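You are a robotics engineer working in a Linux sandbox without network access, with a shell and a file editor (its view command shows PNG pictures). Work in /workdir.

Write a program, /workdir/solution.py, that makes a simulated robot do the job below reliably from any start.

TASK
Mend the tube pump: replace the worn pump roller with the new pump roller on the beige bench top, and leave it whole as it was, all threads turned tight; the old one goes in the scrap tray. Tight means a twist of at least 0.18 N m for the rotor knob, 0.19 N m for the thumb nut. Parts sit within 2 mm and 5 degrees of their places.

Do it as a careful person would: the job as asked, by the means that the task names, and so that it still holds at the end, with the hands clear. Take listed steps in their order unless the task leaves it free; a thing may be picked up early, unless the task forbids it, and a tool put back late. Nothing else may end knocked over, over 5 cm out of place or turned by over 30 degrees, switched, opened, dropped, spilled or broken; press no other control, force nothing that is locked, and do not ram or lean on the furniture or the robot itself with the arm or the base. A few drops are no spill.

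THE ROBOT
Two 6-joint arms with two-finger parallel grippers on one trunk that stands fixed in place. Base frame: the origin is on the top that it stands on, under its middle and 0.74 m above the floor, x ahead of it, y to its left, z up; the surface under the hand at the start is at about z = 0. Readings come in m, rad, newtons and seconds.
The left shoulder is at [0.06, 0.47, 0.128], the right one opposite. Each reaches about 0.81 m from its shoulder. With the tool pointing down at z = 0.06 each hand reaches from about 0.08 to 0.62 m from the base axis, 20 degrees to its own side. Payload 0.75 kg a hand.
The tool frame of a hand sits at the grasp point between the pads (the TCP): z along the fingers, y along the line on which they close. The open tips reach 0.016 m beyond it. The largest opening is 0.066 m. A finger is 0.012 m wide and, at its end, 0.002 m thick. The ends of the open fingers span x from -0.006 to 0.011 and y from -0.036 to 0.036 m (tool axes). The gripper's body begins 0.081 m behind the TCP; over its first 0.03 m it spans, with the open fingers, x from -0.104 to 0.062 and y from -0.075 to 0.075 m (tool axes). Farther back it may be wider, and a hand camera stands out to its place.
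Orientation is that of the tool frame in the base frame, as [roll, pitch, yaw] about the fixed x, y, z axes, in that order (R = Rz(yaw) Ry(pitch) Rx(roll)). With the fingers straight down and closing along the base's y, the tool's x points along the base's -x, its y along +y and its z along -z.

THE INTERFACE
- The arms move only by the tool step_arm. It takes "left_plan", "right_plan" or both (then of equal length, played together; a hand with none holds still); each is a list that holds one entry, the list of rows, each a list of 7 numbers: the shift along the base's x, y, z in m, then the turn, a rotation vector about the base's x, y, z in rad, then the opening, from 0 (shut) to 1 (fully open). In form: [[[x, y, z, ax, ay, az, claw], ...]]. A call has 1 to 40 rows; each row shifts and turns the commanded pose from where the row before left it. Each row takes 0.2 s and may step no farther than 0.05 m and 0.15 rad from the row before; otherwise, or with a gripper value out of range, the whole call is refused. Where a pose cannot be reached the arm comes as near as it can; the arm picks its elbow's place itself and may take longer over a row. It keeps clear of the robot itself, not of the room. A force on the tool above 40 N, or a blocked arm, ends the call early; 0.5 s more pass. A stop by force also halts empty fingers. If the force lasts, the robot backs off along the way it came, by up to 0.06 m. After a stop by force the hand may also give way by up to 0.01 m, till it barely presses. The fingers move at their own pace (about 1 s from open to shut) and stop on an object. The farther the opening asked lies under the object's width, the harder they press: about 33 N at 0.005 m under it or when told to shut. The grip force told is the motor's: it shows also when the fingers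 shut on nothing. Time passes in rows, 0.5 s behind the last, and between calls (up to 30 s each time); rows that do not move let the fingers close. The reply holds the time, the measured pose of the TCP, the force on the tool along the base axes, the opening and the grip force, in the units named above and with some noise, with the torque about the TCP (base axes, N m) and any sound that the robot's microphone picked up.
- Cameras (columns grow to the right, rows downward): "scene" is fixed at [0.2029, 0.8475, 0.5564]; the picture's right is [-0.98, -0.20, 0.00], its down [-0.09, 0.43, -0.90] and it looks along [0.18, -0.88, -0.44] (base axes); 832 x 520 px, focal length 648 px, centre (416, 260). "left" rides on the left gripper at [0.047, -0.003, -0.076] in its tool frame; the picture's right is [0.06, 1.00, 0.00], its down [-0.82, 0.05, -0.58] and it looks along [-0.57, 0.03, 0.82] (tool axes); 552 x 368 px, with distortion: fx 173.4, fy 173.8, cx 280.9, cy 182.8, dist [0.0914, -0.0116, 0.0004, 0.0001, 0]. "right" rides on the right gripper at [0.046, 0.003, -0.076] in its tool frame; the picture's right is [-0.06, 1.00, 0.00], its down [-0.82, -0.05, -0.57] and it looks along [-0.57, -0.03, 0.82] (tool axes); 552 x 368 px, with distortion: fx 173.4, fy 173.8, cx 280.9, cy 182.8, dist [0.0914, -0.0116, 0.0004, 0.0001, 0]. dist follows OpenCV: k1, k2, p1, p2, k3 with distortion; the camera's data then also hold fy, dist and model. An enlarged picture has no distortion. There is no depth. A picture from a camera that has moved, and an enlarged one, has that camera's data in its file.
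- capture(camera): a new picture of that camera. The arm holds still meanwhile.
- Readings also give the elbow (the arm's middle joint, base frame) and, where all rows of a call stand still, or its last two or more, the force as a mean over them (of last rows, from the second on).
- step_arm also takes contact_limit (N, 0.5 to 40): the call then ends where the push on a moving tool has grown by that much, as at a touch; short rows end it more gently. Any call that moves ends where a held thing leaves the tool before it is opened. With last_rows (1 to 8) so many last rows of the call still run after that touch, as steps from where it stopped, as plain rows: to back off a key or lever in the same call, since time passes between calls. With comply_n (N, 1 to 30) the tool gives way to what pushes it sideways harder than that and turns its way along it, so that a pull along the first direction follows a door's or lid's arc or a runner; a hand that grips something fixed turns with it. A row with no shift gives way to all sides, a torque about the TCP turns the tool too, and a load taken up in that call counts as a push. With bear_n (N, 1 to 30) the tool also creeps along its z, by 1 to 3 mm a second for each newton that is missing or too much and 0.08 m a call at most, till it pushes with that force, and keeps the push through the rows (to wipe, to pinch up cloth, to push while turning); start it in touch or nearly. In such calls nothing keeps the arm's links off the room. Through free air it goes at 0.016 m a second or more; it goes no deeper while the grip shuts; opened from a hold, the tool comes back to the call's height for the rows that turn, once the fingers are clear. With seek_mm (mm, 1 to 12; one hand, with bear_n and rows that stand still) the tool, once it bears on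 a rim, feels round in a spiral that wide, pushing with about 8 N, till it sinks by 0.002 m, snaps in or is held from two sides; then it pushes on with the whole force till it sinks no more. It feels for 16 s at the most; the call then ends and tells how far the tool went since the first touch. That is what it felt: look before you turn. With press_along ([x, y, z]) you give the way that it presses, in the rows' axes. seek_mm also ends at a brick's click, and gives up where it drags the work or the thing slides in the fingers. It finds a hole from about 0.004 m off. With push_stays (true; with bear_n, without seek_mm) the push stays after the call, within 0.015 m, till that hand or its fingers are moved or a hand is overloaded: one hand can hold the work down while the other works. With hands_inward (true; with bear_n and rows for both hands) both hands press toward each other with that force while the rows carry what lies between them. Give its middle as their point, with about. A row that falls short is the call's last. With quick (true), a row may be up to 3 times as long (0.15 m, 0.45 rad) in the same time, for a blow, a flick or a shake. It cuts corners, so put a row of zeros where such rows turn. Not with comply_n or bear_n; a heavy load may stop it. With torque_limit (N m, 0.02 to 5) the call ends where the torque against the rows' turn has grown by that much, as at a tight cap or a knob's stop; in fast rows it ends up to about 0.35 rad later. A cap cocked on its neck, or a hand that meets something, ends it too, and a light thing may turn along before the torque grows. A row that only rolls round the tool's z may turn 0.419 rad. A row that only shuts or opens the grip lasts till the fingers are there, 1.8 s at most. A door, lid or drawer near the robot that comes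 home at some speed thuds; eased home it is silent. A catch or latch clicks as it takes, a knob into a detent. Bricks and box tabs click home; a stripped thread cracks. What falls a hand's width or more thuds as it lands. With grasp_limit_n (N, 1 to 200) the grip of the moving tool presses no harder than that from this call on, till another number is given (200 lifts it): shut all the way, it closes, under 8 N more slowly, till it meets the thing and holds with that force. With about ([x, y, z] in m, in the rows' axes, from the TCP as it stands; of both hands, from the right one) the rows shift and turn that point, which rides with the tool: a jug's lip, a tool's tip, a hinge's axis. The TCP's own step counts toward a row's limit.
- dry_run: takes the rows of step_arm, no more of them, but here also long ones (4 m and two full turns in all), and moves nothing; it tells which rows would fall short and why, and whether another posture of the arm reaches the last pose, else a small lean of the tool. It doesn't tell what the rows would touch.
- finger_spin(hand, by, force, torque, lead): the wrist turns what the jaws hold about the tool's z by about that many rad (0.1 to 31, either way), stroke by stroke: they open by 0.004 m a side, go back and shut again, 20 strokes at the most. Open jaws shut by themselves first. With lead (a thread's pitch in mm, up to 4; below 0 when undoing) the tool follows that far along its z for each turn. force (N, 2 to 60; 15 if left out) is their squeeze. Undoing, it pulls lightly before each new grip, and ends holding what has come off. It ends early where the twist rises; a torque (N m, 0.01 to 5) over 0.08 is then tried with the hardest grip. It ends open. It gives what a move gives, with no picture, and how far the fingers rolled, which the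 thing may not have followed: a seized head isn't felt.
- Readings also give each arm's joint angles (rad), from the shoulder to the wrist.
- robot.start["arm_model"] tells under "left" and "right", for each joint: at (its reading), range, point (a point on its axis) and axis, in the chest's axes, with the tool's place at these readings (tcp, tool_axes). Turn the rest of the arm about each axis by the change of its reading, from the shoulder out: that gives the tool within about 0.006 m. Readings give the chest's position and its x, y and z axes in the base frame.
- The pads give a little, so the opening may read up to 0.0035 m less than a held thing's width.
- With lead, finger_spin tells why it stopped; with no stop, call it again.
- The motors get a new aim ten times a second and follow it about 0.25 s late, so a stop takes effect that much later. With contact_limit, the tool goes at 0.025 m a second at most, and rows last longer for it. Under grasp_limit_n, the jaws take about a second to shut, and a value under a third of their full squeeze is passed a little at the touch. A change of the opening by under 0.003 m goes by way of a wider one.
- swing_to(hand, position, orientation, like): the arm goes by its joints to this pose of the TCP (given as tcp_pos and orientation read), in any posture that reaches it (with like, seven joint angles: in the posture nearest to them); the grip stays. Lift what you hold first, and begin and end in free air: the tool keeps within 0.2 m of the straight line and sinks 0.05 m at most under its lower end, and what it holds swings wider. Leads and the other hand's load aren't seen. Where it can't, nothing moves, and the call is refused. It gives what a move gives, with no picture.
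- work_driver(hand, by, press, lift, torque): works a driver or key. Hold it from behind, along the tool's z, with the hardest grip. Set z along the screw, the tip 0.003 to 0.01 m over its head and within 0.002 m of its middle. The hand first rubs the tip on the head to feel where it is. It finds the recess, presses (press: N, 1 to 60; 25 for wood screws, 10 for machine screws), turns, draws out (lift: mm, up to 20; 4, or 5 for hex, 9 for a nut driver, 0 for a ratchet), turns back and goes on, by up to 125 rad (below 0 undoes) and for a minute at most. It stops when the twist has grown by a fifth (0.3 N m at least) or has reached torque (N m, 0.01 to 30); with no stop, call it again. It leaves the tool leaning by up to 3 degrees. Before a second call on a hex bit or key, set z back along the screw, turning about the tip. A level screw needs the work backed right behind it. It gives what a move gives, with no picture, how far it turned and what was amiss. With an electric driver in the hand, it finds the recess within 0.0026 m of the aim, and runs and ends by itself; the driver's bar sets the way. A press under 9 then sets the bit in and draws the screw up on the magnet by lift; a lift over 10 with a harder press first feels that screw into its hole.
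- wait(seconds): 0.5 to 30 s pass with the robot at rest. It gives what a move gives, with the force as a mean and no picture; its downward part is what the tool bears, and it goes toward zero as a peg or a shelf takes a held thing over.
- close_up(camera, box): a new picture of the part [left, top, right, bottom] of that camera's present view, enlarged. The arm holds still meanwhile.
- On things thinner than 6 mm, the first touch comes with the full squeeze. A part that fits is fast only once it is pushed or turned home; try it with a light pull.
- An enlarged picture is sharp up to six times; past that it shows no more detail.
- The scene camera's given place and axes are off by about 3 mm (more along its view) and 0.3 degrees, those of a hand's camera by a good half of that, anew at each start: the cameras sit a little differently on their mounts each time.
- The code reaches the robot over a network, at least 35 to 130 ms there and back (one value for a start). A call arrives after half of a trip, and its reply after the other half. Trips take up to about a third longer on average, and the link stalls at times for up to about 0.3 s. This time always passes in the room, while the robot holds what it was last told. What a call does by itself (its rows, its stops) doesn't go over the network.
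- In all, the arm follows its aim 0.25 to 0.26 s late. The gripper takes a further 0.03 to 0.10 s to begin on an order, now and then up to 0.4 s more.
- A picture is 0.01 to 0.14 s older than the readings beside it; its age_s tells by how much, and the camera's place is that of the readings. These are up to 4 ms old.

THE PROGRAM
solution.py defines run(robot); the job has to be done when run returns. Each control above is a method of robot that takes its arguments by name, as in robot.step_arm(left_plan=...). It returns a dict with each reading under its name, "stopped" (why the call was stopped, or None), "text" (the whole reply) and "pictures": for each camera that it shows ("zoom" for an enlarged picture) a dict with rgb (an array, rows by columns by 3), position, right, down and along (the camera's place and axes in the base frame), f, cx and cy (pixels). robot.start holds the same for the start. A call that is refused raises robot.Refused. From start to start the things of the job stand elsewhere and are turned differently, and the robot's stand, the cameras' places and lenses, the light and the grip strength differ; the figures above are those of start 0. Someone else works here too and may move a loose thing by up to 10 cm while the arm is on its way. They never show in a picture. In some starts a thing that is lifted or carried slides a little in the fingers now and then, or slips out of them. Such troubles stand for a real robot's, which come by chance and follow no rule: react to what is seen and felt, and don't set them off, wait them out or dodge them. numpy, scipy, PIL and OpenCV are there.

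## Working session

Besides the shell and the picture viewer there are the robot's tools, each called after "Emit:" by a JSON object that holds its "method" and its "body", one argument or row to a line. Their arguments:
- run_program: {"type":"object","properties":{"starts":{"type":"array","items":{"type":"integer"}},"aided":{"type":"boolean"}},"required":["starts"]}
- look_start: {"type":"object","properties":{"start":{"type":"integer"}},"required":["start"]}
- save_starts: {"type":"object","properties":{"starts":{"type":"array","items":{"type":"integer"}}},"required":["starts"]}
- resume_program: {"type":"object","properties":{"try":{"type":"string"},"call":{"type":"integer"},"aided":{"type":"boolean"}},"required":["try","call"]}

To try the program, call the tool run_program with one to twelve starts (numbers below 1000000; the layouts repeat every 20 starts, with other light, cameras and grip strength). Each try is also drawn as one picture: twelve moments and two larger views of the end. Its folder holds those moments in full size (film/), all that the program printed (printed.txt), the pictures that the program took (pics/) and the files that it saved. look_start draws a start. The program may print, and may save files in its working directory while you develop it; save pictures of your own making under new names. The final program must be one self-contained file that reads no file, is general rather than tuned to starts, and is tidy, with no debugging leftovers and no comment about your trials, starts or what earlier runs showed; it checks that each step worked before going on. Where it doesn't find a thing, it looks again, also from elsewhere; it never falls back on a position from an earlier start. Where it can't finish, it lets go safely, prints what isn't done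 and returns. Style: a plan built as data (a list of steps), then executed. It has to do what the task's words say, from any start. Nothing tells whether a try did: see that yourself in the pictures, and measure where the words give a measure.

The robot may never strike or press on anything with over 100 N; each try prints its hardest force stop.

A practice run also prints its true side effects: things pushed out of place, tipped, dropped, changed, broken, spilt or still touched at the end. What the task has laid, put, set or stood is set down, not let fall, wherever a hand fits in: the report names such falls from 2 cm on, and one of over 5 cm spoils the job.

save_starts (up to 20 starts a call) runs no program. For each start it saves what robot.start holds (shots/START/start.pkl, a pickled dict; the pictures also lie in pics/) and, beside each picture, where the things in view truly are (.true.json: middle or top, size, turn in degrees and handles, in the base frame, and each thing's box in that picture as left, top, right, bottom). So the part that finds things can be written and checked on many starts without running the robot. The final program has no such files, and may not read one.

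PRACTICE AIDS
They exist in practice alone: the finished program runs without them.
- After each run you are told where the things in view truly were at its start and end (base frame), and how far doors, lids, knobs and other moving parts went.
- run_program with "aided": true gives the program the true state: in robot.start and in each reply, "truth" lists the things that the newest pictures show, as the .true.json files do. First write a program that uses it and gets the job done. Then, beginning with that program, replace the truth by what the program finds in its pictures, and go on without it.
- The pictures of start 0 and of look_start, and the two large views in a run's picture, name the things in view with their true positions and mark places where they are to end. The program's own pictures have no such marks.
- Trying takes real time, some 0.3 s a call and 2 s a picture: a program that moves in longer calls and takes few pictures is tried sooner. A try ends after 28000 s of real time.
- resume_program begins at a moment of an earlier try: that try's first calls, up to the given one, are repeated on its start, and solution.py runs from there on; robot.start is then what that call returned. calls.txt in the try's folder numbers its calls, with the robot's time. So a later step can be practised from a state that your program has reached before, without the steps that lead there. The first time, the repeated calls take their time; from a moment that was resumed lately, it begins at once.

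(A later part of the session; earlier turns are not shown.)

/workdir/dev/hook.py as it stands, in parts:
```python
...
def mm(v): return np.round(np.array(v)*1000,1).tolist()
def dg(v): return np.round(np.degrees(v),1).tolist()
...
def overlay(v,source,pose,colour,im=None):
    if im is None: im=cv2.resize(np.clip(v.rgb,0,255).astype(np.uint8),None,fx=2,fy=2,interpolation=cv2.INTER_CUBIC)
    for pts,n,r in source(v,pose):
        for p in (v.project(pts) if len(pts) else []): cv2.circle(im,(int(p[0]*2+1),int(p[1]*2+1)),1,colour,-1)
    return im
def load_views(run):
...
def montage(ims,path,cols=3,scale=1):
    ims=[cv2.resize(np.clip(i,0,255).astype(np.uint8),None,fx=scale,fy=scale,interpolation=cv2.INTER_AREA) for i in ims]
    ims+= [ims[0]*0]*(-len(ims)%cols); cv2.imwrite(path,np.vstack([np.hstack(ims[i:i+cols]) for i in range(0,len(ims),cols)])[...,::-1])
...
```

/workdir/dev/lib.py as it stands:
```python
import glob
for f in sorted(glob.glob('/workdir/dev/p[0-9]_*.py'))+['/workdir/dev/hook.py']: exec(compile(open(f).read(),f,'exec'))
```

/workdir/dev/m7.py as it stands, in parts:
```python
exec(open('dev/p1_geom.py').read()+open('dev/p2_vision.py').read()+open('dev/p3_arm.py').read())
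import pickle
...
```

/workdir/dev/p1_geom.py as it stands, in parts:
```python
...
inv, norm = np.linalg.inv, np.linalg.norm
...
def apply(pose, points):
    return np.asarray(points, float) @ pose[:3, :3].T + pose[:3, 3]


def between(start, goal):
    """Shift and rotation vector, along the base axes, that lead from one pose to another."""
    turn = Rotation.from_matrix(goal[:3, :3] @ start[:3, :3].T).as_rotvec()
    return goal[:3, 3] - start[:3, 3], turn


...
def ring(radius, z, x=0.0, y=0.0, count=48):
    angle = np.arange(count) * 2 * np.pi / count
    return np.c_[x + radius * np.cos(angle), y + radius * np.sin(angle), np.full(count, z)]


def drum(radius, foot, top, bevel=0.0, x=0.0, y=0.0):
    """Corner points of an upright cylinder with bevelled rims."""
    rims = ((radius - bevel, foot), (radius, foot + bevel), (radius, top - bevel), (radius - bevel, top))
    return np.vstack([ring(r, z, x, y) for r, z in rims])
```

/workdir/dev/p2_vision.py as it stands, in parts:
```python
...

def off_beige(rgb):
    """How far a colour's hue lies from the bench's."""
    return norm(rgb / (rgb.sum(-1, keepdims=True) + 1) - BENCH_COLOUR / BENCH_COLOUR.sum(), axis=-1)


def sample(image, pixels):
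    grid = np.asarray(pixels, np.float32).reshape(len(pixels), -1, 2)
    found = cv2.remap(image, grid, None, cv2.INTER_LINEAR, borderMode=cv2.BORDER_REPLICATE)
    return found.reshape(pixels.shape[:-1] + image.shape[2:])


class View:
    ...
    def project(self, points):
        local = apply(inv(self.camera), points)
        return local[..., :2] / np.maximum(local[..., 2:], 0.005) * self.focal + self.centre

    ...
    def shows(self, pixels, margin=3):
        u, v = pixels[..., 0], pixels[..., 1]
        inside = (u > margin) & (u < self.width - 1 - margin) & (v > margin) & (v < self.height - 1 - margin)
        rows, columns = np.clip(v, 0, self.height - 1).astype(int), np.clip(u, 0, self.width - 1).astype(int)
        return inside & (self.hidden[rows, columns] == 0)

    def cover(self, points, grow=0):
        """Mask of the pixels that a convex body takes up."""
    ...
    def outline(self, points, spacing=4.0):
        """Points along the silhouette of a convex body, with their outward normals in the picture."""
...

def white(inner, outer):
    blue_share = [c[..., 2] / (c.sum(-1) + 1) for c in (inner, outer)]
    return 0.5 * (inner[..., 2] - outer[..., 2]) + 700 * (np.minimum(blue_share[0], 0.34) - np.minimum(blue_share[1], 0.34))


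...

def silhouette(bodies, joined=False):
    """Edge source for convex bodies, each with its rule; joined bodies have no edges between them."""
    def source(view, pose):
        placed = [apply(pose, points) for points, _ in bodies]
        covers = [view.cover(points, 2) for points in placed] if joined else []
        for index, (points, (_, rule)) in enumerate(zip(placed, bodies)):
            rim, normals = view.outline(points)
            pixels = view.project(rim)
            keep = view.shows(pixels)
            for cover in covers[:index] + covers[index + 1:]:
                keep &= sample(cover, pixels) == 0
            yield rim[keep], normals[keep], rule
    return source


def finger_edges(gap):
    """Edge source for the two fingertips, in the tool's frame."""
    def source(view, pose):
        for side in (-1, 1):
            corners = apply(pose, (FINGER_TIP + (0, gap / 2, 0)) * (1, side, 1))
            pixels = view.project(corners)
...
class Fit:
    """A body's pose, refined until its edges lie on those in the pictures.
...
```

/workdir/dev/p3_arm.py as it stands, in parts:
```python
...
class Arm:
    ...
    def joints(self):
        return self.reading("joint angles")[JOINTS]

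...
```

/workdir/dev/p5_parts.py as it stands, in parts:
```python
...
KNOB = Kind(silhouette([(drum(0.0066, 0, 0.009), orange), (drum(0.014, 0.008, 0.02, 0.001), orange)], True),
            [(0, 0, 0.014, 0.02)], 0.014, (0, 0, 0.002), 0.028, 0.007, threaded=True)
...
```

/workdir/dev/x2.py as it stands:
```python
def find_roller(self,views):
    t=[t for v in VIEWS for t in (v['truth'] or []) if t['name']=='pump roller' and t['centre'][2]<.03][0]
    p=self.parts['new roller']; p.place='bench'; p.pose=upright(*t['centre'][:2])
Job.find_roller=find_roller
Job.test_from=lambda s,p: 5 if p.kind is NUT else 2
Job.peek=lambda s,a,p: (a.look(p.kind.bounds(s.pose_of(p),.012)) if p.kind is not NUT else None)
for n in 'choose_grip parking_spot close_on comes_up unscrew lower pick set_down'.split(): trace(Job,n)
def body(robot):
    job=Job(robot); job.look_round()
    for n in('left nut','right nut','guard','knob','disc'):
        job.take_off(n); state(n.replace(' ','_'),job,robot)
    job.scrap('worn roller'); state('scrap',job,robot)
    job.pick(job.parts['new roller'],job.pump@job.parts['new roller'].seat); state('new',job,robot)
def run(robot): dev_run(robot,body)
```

```bash
cd /workdir
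for s in 13 6; do echo == $s; sed -n '/STATE left_nut/,$p' runs/016_start$s/trace.txt | head -22 | cut -c1-230; done
```

```text
== 13
STATE left_nut call 89
[89-89 t145] choose_grip(right nut) right [0.0, 0.0, 38.0] tilt [0.0, 0.0] yaw -60.0
      v18 fit_pump 0.76/207 moved [0.2, 1.1, 0.5] [0.1, 0.1, 0.1]
   ! 97 None right hand out of reach, approached as far as the arm can: row 8 (row 8: joint 6 at its end (1 is at the shoulder); short by 0.001 m and 0.367 rad)
[101-102 t164] close_on(right right nut)  F[2.0, 3.0, -3.0] gap 22.6
   ! 103 None right hand out of reach, approached as far as the arm can: row 1 (row 1: joint 6 at its end (1 is at the shoulder); short by 0.002 m and 0.175 rad)
   ! 105 None right hand out of reach, approached as far as the arm can: row 1 (row 1: joint 6 at its end (1 is at the shoulder); short by 0.001 m and 0.384 rad)
[109-110 t171] close_on(right right nut)  F[1.0, 3.0, 0.0] gap 24.6
   ! 111 None right hand out of reach, approached as far as the arm can: row 1 (row 1: joint 6 at its end (1 is at the shoulder); short by 0.002 m and 0.209 rad)
   ! 113 None right hand out of reach, approached as far as the arm can: row 1 (row 1: joint 6 at its end (1 is at the shoulder); short by 0.001 m and 0.384 rad)
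[113-114 t176] close_on(right right nut)  F[1.0, 3.0, -0.0] gap 23.1
   ! 115 None right hand out of reach, approached as far as the arm can: row 1 (row 1: joint 6 at its end (1 is at the shoulder); short by 0.002 m and 0.192 rad)
   ! 117 None right hand out of reach, approached as far as the arm can: row 1 (row 1: joint 6 at its end (1 is at the shoulder); short by 0.001 m and 0.384 rad)
[121-122 t183] close_on(right right nut)  F[-0.0, -0.0, 0.0] gap 24.6
   ! 123 None right hand out of reach, approached as far as the arm can: row 1 (row 1: joint 6 at its end (1 is at the shoulder); short by 0.001 m and 0.192 rad)
   ! 125 None right hand out of reach, approached as far as the arm can: row 1 (row 1: joint 6 at its end (1 is at the shoulder); short by 0.001 m and 0.384 rad)
[125-126 t187] close_on(right right nut)  F[-1.0, 0.0, 0.0] gap 24.6
   ! 127 None right hand out of reach, approached as far as the arm can: row 1 (row 1: joint 6 at its end (1 is at the shoulder); short by 0.001 m and 0.192 rad)
   ! 129 None right hand out of reach, approached as far as the arm can: row 1 (row 1: joint 6 at its end (1 is at the shoulder); short by 0.001 m and 0.384 rad)
   ! 131 None right hand out of reach, approached as far as the arm can: row 1 (row 1: joint 6 at its end (1 is at the shoulder); short by 0.006 m and 0.017 rad)
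   ! 133 None right hand out of reach, approached as far as the arm can: row 1 (row 1: joint 6 at its end (1 is at the shoulder); short by 0.004 m and 0.017 rad)
[133-134 t194] close_on(right right nut)  F[-2.0, -2.0, 3.0] gap 24.8
== 6
STATE left_nut call 98
[98-98 t159] choose_grip(right nut) right [0.0, 0.0, 38.0] tilt [0.0, 0.0] yaw -60.0
      v18 fit_pump 0.63/172 moved [-0.8, -0.8, 0.8] [-0.1, 0.2, 0.8]
   ! 104 None right hand out of reach, approached as far as the arm can: row 8 (row 8: joint 6 at its end (1 is at the shoulder); short by 0.001 m and 0.367 rad)
[108-109 t177] close_on(right right nut)  F[4.0, 5.0, -0.0] gap 23.3
   ! 110 None right hand out of reach, approached as far as the arm can: row 1 (row 1: joint 6 at its end (1 is at the shoulder); short by 0.002 m and 0.192 rad)
   ! 112 None right hand out of reach, approached as far as the arm can: row 1 (row 1: joint 6 at its end (1 is at the shoulder); short by 0.001 m and 0.384 rad)
[116-117 t184] close_on(right right nut)  F[0.0, 1.0, -4.0] gap 22.4
   ! 118 None right hand out of reach, approached as far as the arm can: row 1 (row 1: joint 6 at its end (1 is at the shoulder); short by 0.001 m and 0.209 rad)
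   ! 120 None right hand out of reach, approached as far as the arm can: row 1 (row 1: joint 6 at its end (1 is at the shoulder); short by 0.001 m and 0.384 rad)
[124-125 t191] close_on(right right nut)  F[1.0, 2.0, 0.0] gap 24.7
   ! 126 None right hand out of reach, approached as far as the arm can: row 1 (row 1: joint 6 at its end (1 is at the shoulder); short by 0.001 m and 0.209 rad)
   ! 128 None right hand out of reach, approached as far as the arm can: row 1 (row 1: joint 6 at its end (1 is at the shoulder); short by 0.001 m and 0.384 rad)
[130-131 t197] close_on(right right nut)  F[2.0, 2.0, 4.0] gap 24.7
   ! 132 None right hand out of reach, approached as far as the arm can: row 1 (row 1: joint 6 at its end (1 is at the shoulder); short by 0.002 m and 0.209 rad)
   ! 134 None right hand out of reach, approached as far as the arm can: row 1 (row 1: joint 6 at its end (1 is at the shoulder); short by 0.001 m and 0.384 rad)
[134-135 t200] close_on(right right nut)  F[2.0, 3.0, 2.0] gap 24.5
   ! 136 None right hand out of reach, approached as far as the arm can: row 1 (row 1: joint 6 at its end (1 is at the shoulder); short by 0.001 m and 0.209 rad)
   ! 138 None right hand out of reach, approached as far as the arm can: row 1 (row 1: joint 6 at its end (1 is at the shoulder); short by 0.001 m and 0.384 rad)
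   ! 140 None right hand out of reach, approached as far as the arm can: row 1 (row 1: joint 6 at its end (1 is at the shoulder); short by 0.008 m and 0.017 rad)
   ! 142 None right hand out of reach, approached as far as the arm can: row 1 (row 1: joint 6 at its end (1 is at the shoulder); short by 0.005 m and 0.017 rad)
[142-143 t208] close_on(right right nut)  F[-4.0, -5.0, -0.0] gap 24.5
```

```bash
cd /workdir; sed -n '/STATE right_nut/,$p' runs/016_start5/trace.txt | grep -v 'close_on(left knob' | cut -c1-140; du -sh runs
```

```text
STATE right_nut call 143
[143-143 t246] choose_grip(guard) left [0.0, 3.0, 27.0] tilt [0.0, 0.0] yaw -90.0
      v22 fit_pump 0.70/266 moved [0.5, 0.1, 0.2] [0.1, 0.1, 0.1]
[151-152 t255] close_on(left guard)  F[-1.0, 1.0, 4.0] gap 41.3
      v25 refit_held 0.19/13 moved [-5.1, -2.4, -0.7] [0.0, -0.3, 0.0]
[143-154 t257] pick(guard) left
[154-154 t257] parking_spot(left guard) [296.0, 360.0, 0.0] tilt [0.0, 0.0] yaw -120.0 F[-0.0, -2.0, -2.0] gap 41.3
      v26 refit_held 0.07/4 moved [3.5, -0.7, -0.3] [-0.1, 0.6, 0.1]
[158-162 t266] lower(left guard) 0.0009 F[-1.0, 2.0, 8.0] gap 41.3
      v27 refit_loose 0.35/28 moved [0.7, 0.1, -0.2] [0.0, 0.0, 0.0]
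[154-166 t271] set_down(left guard)  F[0.0, -0.0, -1.0] gap 53.2
STATE guard call 166
[166-166 t271] choose_grip(knob) left [0.0, 0.0, 16.0] tilt [0.0, 0.0] yaw -90.0
      v28 fit_pump 0.78/284 moved [-0.1, -0.1, -0.1] [0.0, -0.0, -0.0]
[185-188 t308] comes_up(left) False F[1.0, -2.0, -3.0] gap 26.6
[193-196 t321] comes_up(left) False F[0.0, 0.0, 3.0] gap 26.7
[203-206 t335] comes_up(left) False F[0.0, -2.0, 0.0] gap 26.9
[212-215 t349] comes_up(left) False F[2.0, -4.0, -11.0] gap 24.8
[221-223 t362] comes_up(left) True F[-0.0, 0.0, -2.0] gap 26.5
[172-223 t362] unscrew(left knob) [0.0, -0.1, 16.0] tilt [-0.0, -0.7] yaw 79.1 F[-0.0, 0.0, -2.0] gap 26.5
      v30 refit_held 0.73/70 moved [-0.0, -0.8, 0.6] [-0.1, 0.0, 0.0]
[166-226 t364] pick(knob) left
[226-226 t364] parking_spot(left knob) [400.0, 224.0, 0.0] tilt [0.0, 0.0] yaw 105.0 F[1.0, -1.0, -0.0] gap 26.2
      v31 refit_held 0.73/69 moved [-0.1, -0.6, -1.7] [-0.2, -0.1, -0.0]
[233-237 t377] lower(left knob) 0.0059 F[1.0, -1.0, 1.0] gap 26.1
      v32 refit_loose 0.53/65 moved [1.6, 2.8, -2.1] [0.0, 0.0, -0.0]
[226-241 t380] set_down(left knob)  F[-0.0, -0.0, -1.0] gap 38.8
STATE knob call 241
[241-241 t380] choose_grip(disc) left [0.0, 3.0, 22.5] tilt [0.0, 0.0] yaw -90.0
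      v33 fit_pump 0.78/281 moved [0.2, 0.2, 0.1] [-0.0, -0.0, 0.0]
[249-250 t389] close_on(left disc)  F[1.0, 1.0, 6.0] gap 21.0
      v36 refit_held 0.51/67 moved [-0.3, -0.3, -0.7] [-1.1, -0.9, -0.2]
[241-252 t391] pick(disc) left
[252-252 t391] parking_spot(left disc) [440.0, 328.0, 0.0] tilt [0.0, 0.0] yaw -120.0 F[1.0, -2.0, -3.0] gap 21.0
      v37 refit_held 0.83/111 moved [-0.1, -0.6, -0.5] [-0.3, -0.1, 0.0]
[256-260 t401] lower(left disc) 0.0019 F[-4.0, 2.0, 8.0] gap 21.0
      v38 refit_loose 1.00/130 moved [0.4, 0.5, -0.0] [-0.1, -0.0, -0.2]
[252-264 t405] set_down(left disc)  F[0.0, -0.0, -2.0] gap 33.2
STATE disc call 264
[264-264 t405] choose_grip(worn roller) right [0.0, 5.9, 25.9] tilt [-0.0, -14.2] yaw -90.0
      v39 fit_pump 0.73/234 moved [0.7, -0.4, 0.3] [0.1, 0.1, -0.1]
[279-280 t426] close_on(right worn roller)  F[0.0, -2.0, -0.0] gap 17.2
      v42 refit_held 1.00/80 moved [0.1, 0.0, 0.1] [0.1, 0.1, 0.0]
[264-282 t429] pick(worn roller) right
      v43 refit_held 1.00/80 moved [0.0, -0.0, -0.0] [-0.0, -0.0, -0.0]
[286-291 t439] lower(right worn roller) -0.0006 F[-0.0, -1.0, 7.0] gap 17.2
      v44 refit_loose 1.00/93 moved [0.8, 0.1, 0.0] [0.0, 0.1, 0.0]
[282-295 t444] set_down(right worn roller tray)  F[-0.0, 0.0, -1.0] gap 29.1
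STATE scrap call 295
[295-295 t444] choose_grip(new roller) left [-2.1, 2.1, 27.0] tilt [0.0, 0.0] yaw -45.0
      v45 refit_loose 1.00/97 moved [1.0, 0.3, 0.7] [-0.1, -0.1, 0.0]
[309-310 t469] close_on(left new roller)  F[0.0, -0.0, 0.0] gap 16.8
      v48 refit_held 0.97/77 moved [0.3, -0.5, 1.0] [-0.4, -0.1, -0.0]
[295-312 t471] pick(new roller) left
STATE new call 312
493M	runs
```

```bash
cd /workdir; rm -rf runs/016_start13/log.pkl runs/016_start6/log.pkl
cat > tmp/c6.py <<'E'
exec(open('/workdir/dev/lib.py').read())
V=load_views('runs/016_start5')
montage([V[i].rgb for i in(22,23,24,25,26,27)],'tmp/a.png',3,1)
montage([V[i].rgb for i in(29,30,32,34,36,38,39,40,42,44,45,48)],'tmp/b.png',4,.75)
E
python3 tmp/c6.py
```

```text
(no output)
```

View /workdir/tmp/a.png

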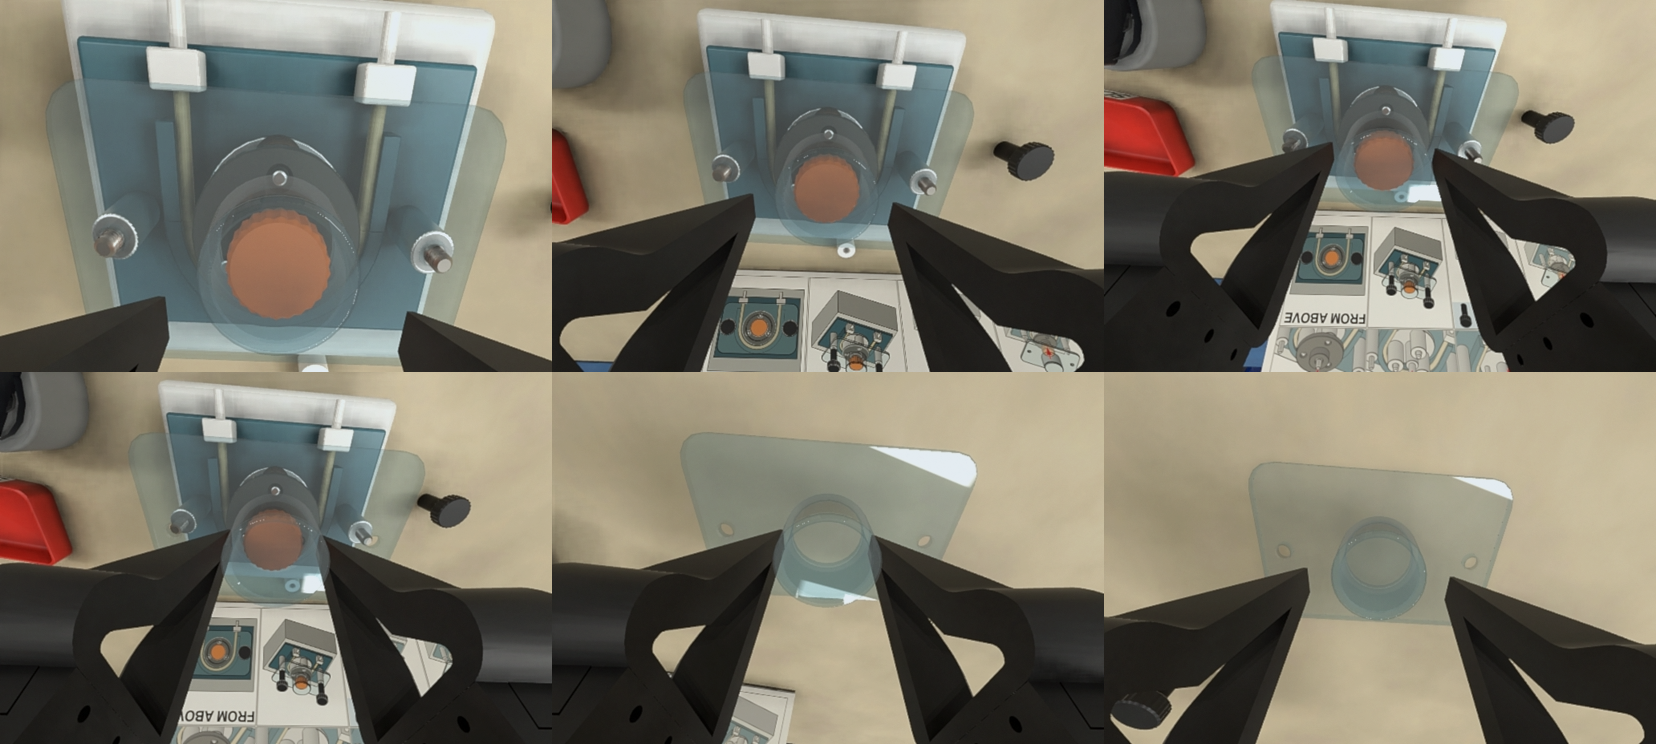

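View /workdir/tmp/b.png

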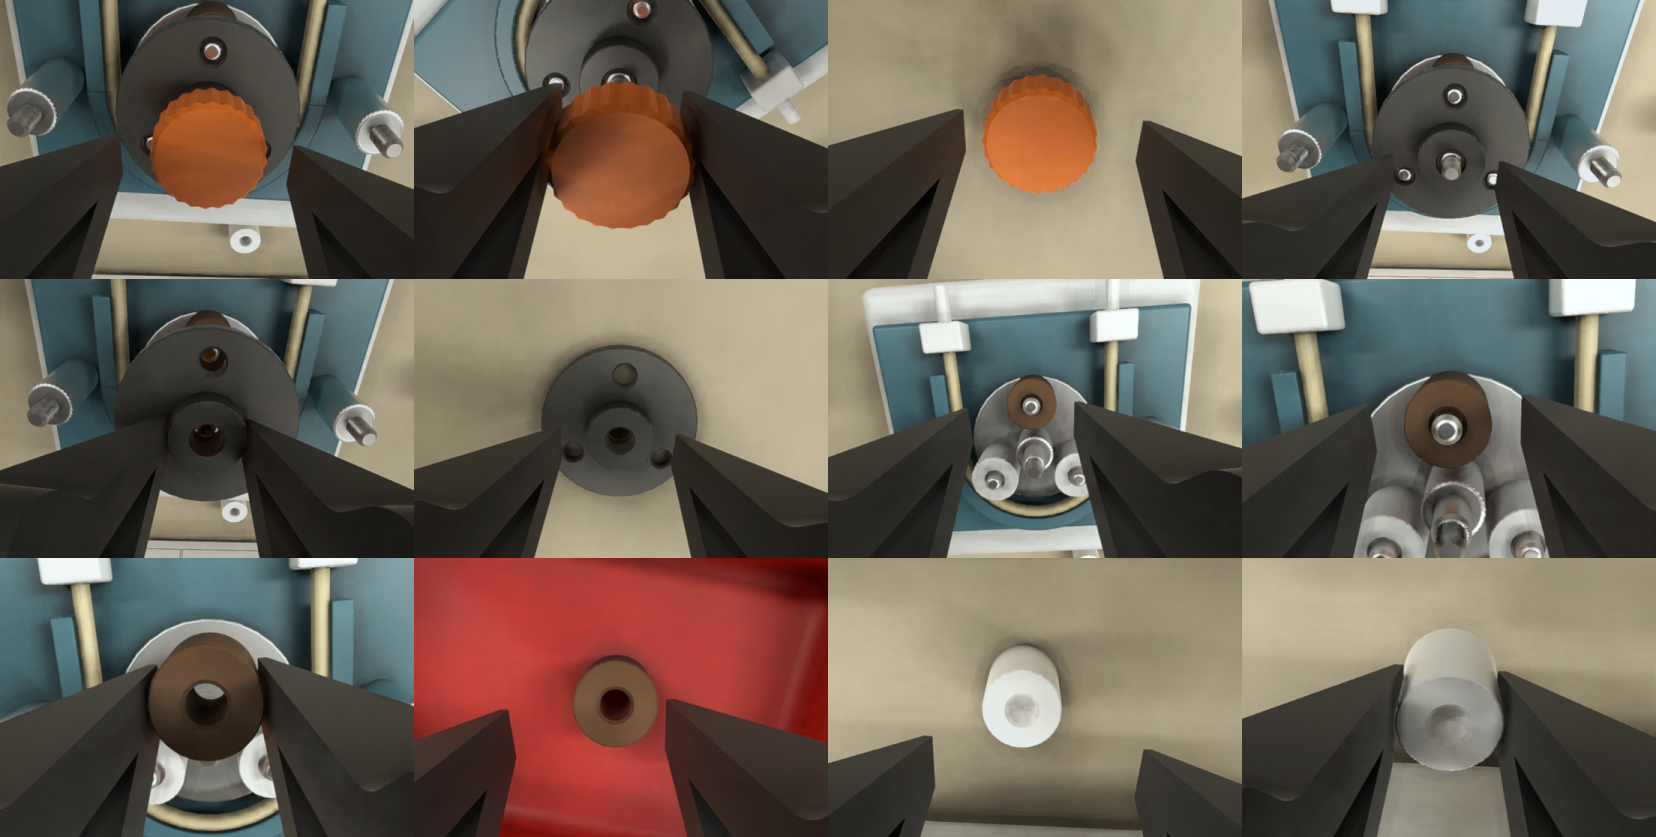

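```bash
cd /workdir; python3 - <<'E'
s=open('dev/p2_vision.py').read()
s=s.replace('''def white(inner, outer):
    blue_share = [c[..., 2] / (c.sum(-1) + 1) for c in (inner, outer)]
    return 0.5 * (inner[..., 2] - outer[..., 2]) + 700 * (np.minimum(blue_share[0], 0.34) - np.minimum(blue_share[1], 0.34))
''','''def tinted(inner, outer):
    return 1200 * (np.minimum(blueness(inner), 0.34) - np.minimum(blueness(outer), 0.34))


def white(inner, outer):
    return 0.5 * (inner[..., 2] - outer[..., 2]) + 0.6 * tinted(inner, outer)
''')
s=s.replace('''def off_beige(rgb):''','''def blueness(rgb):
    return rgb[..., 2] / (rgb.sum(-1) + 1)


def off_beige(rgb):''')
s=s.replace('''def silhouette(bodies, joined=False):
    """Edge source for convex bodies, each with its rule; joined bodies have no edges between them."""''','''def silhouette(bodies, joined=False, holes=()):
    """Edge source for convex bodies, each with its rule; joined bodies have no edges between them.

    A hole is given by its two rims, and shows where the one is seen through the other.
    """''')
s=s.replace('''            yield rim[keep], normals[keep], rule
    return source
''','''            yield rim[keep], normals[keep], rule
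        for rims in holes:
            for near, far in (rims, rims[::-1]):
                rim, normals = view.outline(apply(pose, near), 3)
                pixels = view.project(rim)
                keep = view.shows(pixels) & (sample(view.cover(apply(pose, far)), pixels) > 0)
                yield rim[keep], -normals[keep], bodies[0][1]
    return source
''')
open('dev/p2_vision.py','w').write(s)
E
cat > tmp/c7.py <<'E'
exec(open('/workdir/dev/lib.py').read())
V=load_views('runs/016_start5')
log=pickle.load(open('runs/016_start5/log.pkl','rb'))
for n,name,k,r in log[228:239]:
    p=k.get('left_plan')
    if p: print(n,len(p[0]),mm(np.sum(p[0],0)[:3]),mm(r['left_tcp_pos']),r['left_ft_force'])
def plate(a,b,r,t): return np.vstack([drum(r,0,t,0,x*(a-r),y*(b-r)) for x in(-1,1) for y in(-1,1)])
ims=[]
for i in(26,27):
    v=V[i]; g=v.fits[0][1]
    for r in(.006,.008,.01):
        for t in(.003,.005):
            src=silhouette([(plate(.062,.04,r,t),tinted)],holes=[(ring(.004,0,x),ring(.004,t,x)) for x in(-.05,.05)])
            f=Fit([v],src,g,[.004,.004,.002,.02,.02,.05],(25,12,6,3,2),10); d=inv(g)@f.pose; print(i,r,t,round(f.share,2),f.count,mm(d[:3,3]),dg(between(np.eye(4),d)[1]))
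            if r==.008 and t==.005: ims.append(overlay(v,src,f.pose,(255,0,0)))
for i in(37,38):
    v=V[i]; g=v.fits[0][1]
    for hr in(.003,.0035,.004):
        src=silhouette([(drum(.027,0,.005),dark)],holes=[(ring(hr,0,*p),ring(hr,.005,*p)) for p in((0,-.0185),(.016,.00925),(-.016,.00925))])
        f=Fit([v],src,g,[.004,.004,.002,.02,.02,.1],(25,12,6,3,2)); d=inv(g)@f.pose; print(i,hr,round(f.share,2),f.count,mm(d[:3,3]),dg(between(np.eye(4),d)[1]))
        if hr==.0035 and i==37: ims.append(overlay(v,src,f.pose,(255,0,0)))
ims.append(overlay(V[31],KNOB.edges,V[31].fits[0][2],(0,0,255)))
montage(ims,'tmp/a.png',2,.7)
E
python3 tmp/c7.py
```

```text
230 4 [-3.9, 1.2, -37.5] [395.8, 223.7, 21.5] [0.0, -0.2, 0.7]
231 1 [3.2, -1.2, 0.5] [395.8, 222.7, 17.3] [-2.2, 2.1, -1.0]
232 1 [3.2, -0.1, 4.6] [397.3, 221.9, 18.8] [-1.7, 1.0, -0.6]
233 1 [1.7, 0.5, 3.1] [400.2, 223.9, 19.8] [-0.7, 0.5, -0.8]
234 1 [-1.1, -1.5, -2.0] [399.1, 221.8, 19.7] [-0.4, 0.3, -0.1]
235 1 [-0.0, 0.6, -2.0] [400.1, 221.3, 20.0] [0.7, -1.2, 0.1]
236 1 [-1.1, 1.1, -2.0] [400.7, 222.1, 19.9] [-0.7, 0.5, 1.3]
237 1 [-1.6, 0.2, -2.0] [400.4, 221.7, 19.8] [1.1, -0.7, 1.3]
238 1 [0.0, 0.0, 1.0] [399.3, 222.7, 19.0] [0.3, 0.2, 0.2]
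239 1 [0.0, 0.0, 0.0] [399.0, 222.4, 18.9] [-0.7, 0.0, 0.6]
26 0.006 0.003 0.76 133 [0.2, -0.4, 2.0] [-0.1, 0.1, -0.6]
26 0.006 0.005 0.82 140 [-0.2, -0.3, 0.0] [-0.2, -0.5, -0.6]
26 0.008 0.003 0.76 133 [0.1, -0.4, 2.0] [-0.1, 0.0, -0.6]
26 0.008 0.005 0.82 139 [-0.2, -0.3, 0.0] [-0.2, -0.5, -0.6]
26 0.01 0.003 0.78 135 [0.1, -0.4, 2.0] [-0.1, 0.0, -0.6]
26 0.01 0.005 0.84 142 [-0.2, -0.3, 0.0] [-0.2, -0.5, -0.6]
27 0.006 0.003 0.72 134 [0.8, -0.1, 1.7] [0.2, -0.2, -0.1]
27 0.006 0.005 0.78 142 [0.8, -0.0, -0.3] [0.0, -0.2, -0.1]
27 0.008 0.003 0.73 134 [0.8, -0.1, 1.7] [0.2, -0.2, -0.2]
27 0.008 0.005 0.78 142 [0.8, -0.0, -0.3] [0.1, -0.1, -0.1]
27 0.01 0.003 0.73 134 [0.8, -0.1, 1.7] [0.2, -0.2, -0.1]
27 0.01 0.005 0.79 143 [0.8, -0.0, -0.3] [0.0, -0.2, -0.1]
37 0.003 0.73 117 [-0.1, -0.6, -0.5] [-0.3, -0.2, 1.5]
37 0.0035 0.86 147 [-0.1, -0.6, -0.6] [-0.1, -0.0, -0.7]
37 0.004 0.73 126 [-0.1, -0.6, -0.4] [-0.8, -0.1, 0.3]
38 0.003 0.76 142 [0.4, 0.5, 0.1] [-0.3, -0.3, 1.3]
38 0.0035 0.77 156 [0.4, 0.5, -0.0] [-0.1, -0.1, -0.6]
38 0.004 0.72 148 [0.4, 0.5, 0.1] [-0.4, -0.5, -2.0]
```

View /workdir/tmp/a.png

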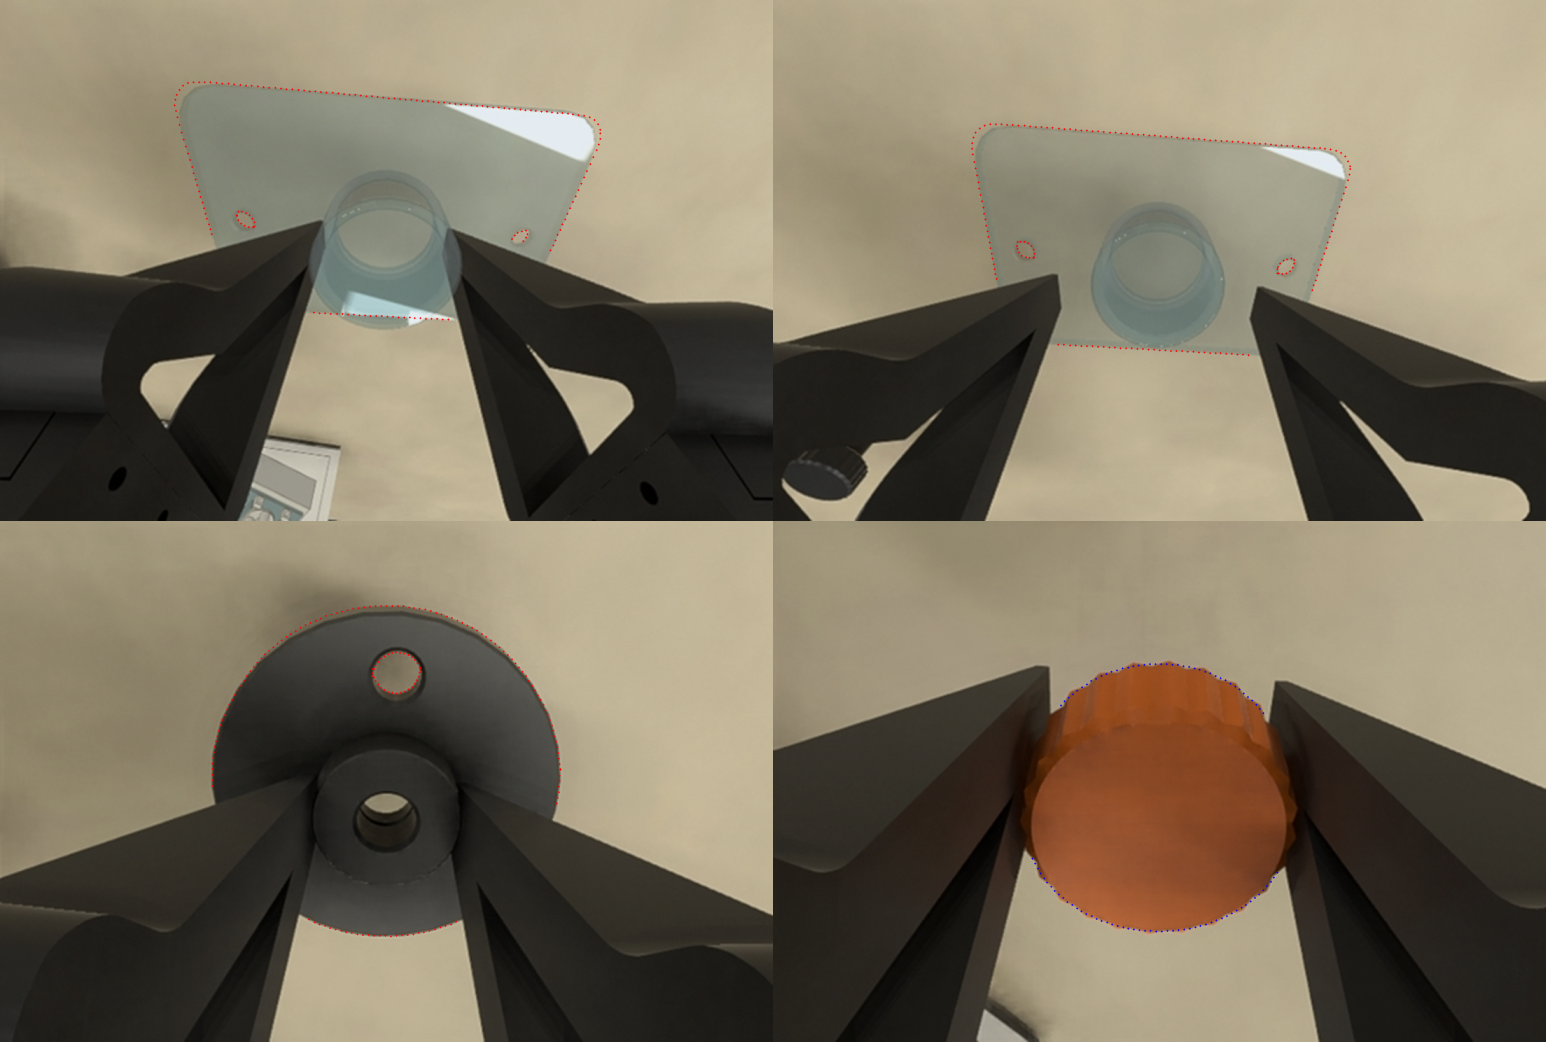

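```bash
cd /workdir; cat dev/build.sh; wc -l dev/*.py; nproc
```

```text
cd /workdir; cat dev/p[0-9]_*.py dev/hook.py ${1:-dev/x2.py} > solution.py; python3 -c "import ast;ast.parse(open('solution.py').read())"; date
   27 dev/base0.py
   93 dev/hook.py
   28 dev/k0.py
    2 dev/lib.py
   15 dev/m1.py
   14 dev/m2.py
   67 dev/m3.py
   28 dev/m4.py
   49 dev/m5.py
   16 dev/m6.py
   26 dev/m7.py
   88 dev/p1_geom.py
  207 dev/p2_vision.py
  267 dev/p3_arm.py
   66 dev/p4_bench.py
   65 dev/p5_parts.py
  288 dev/p6_job.py
   41 dev/v0.py
   21 dev/x1.py
   14 dev/x2.py
 1422 total
2
```

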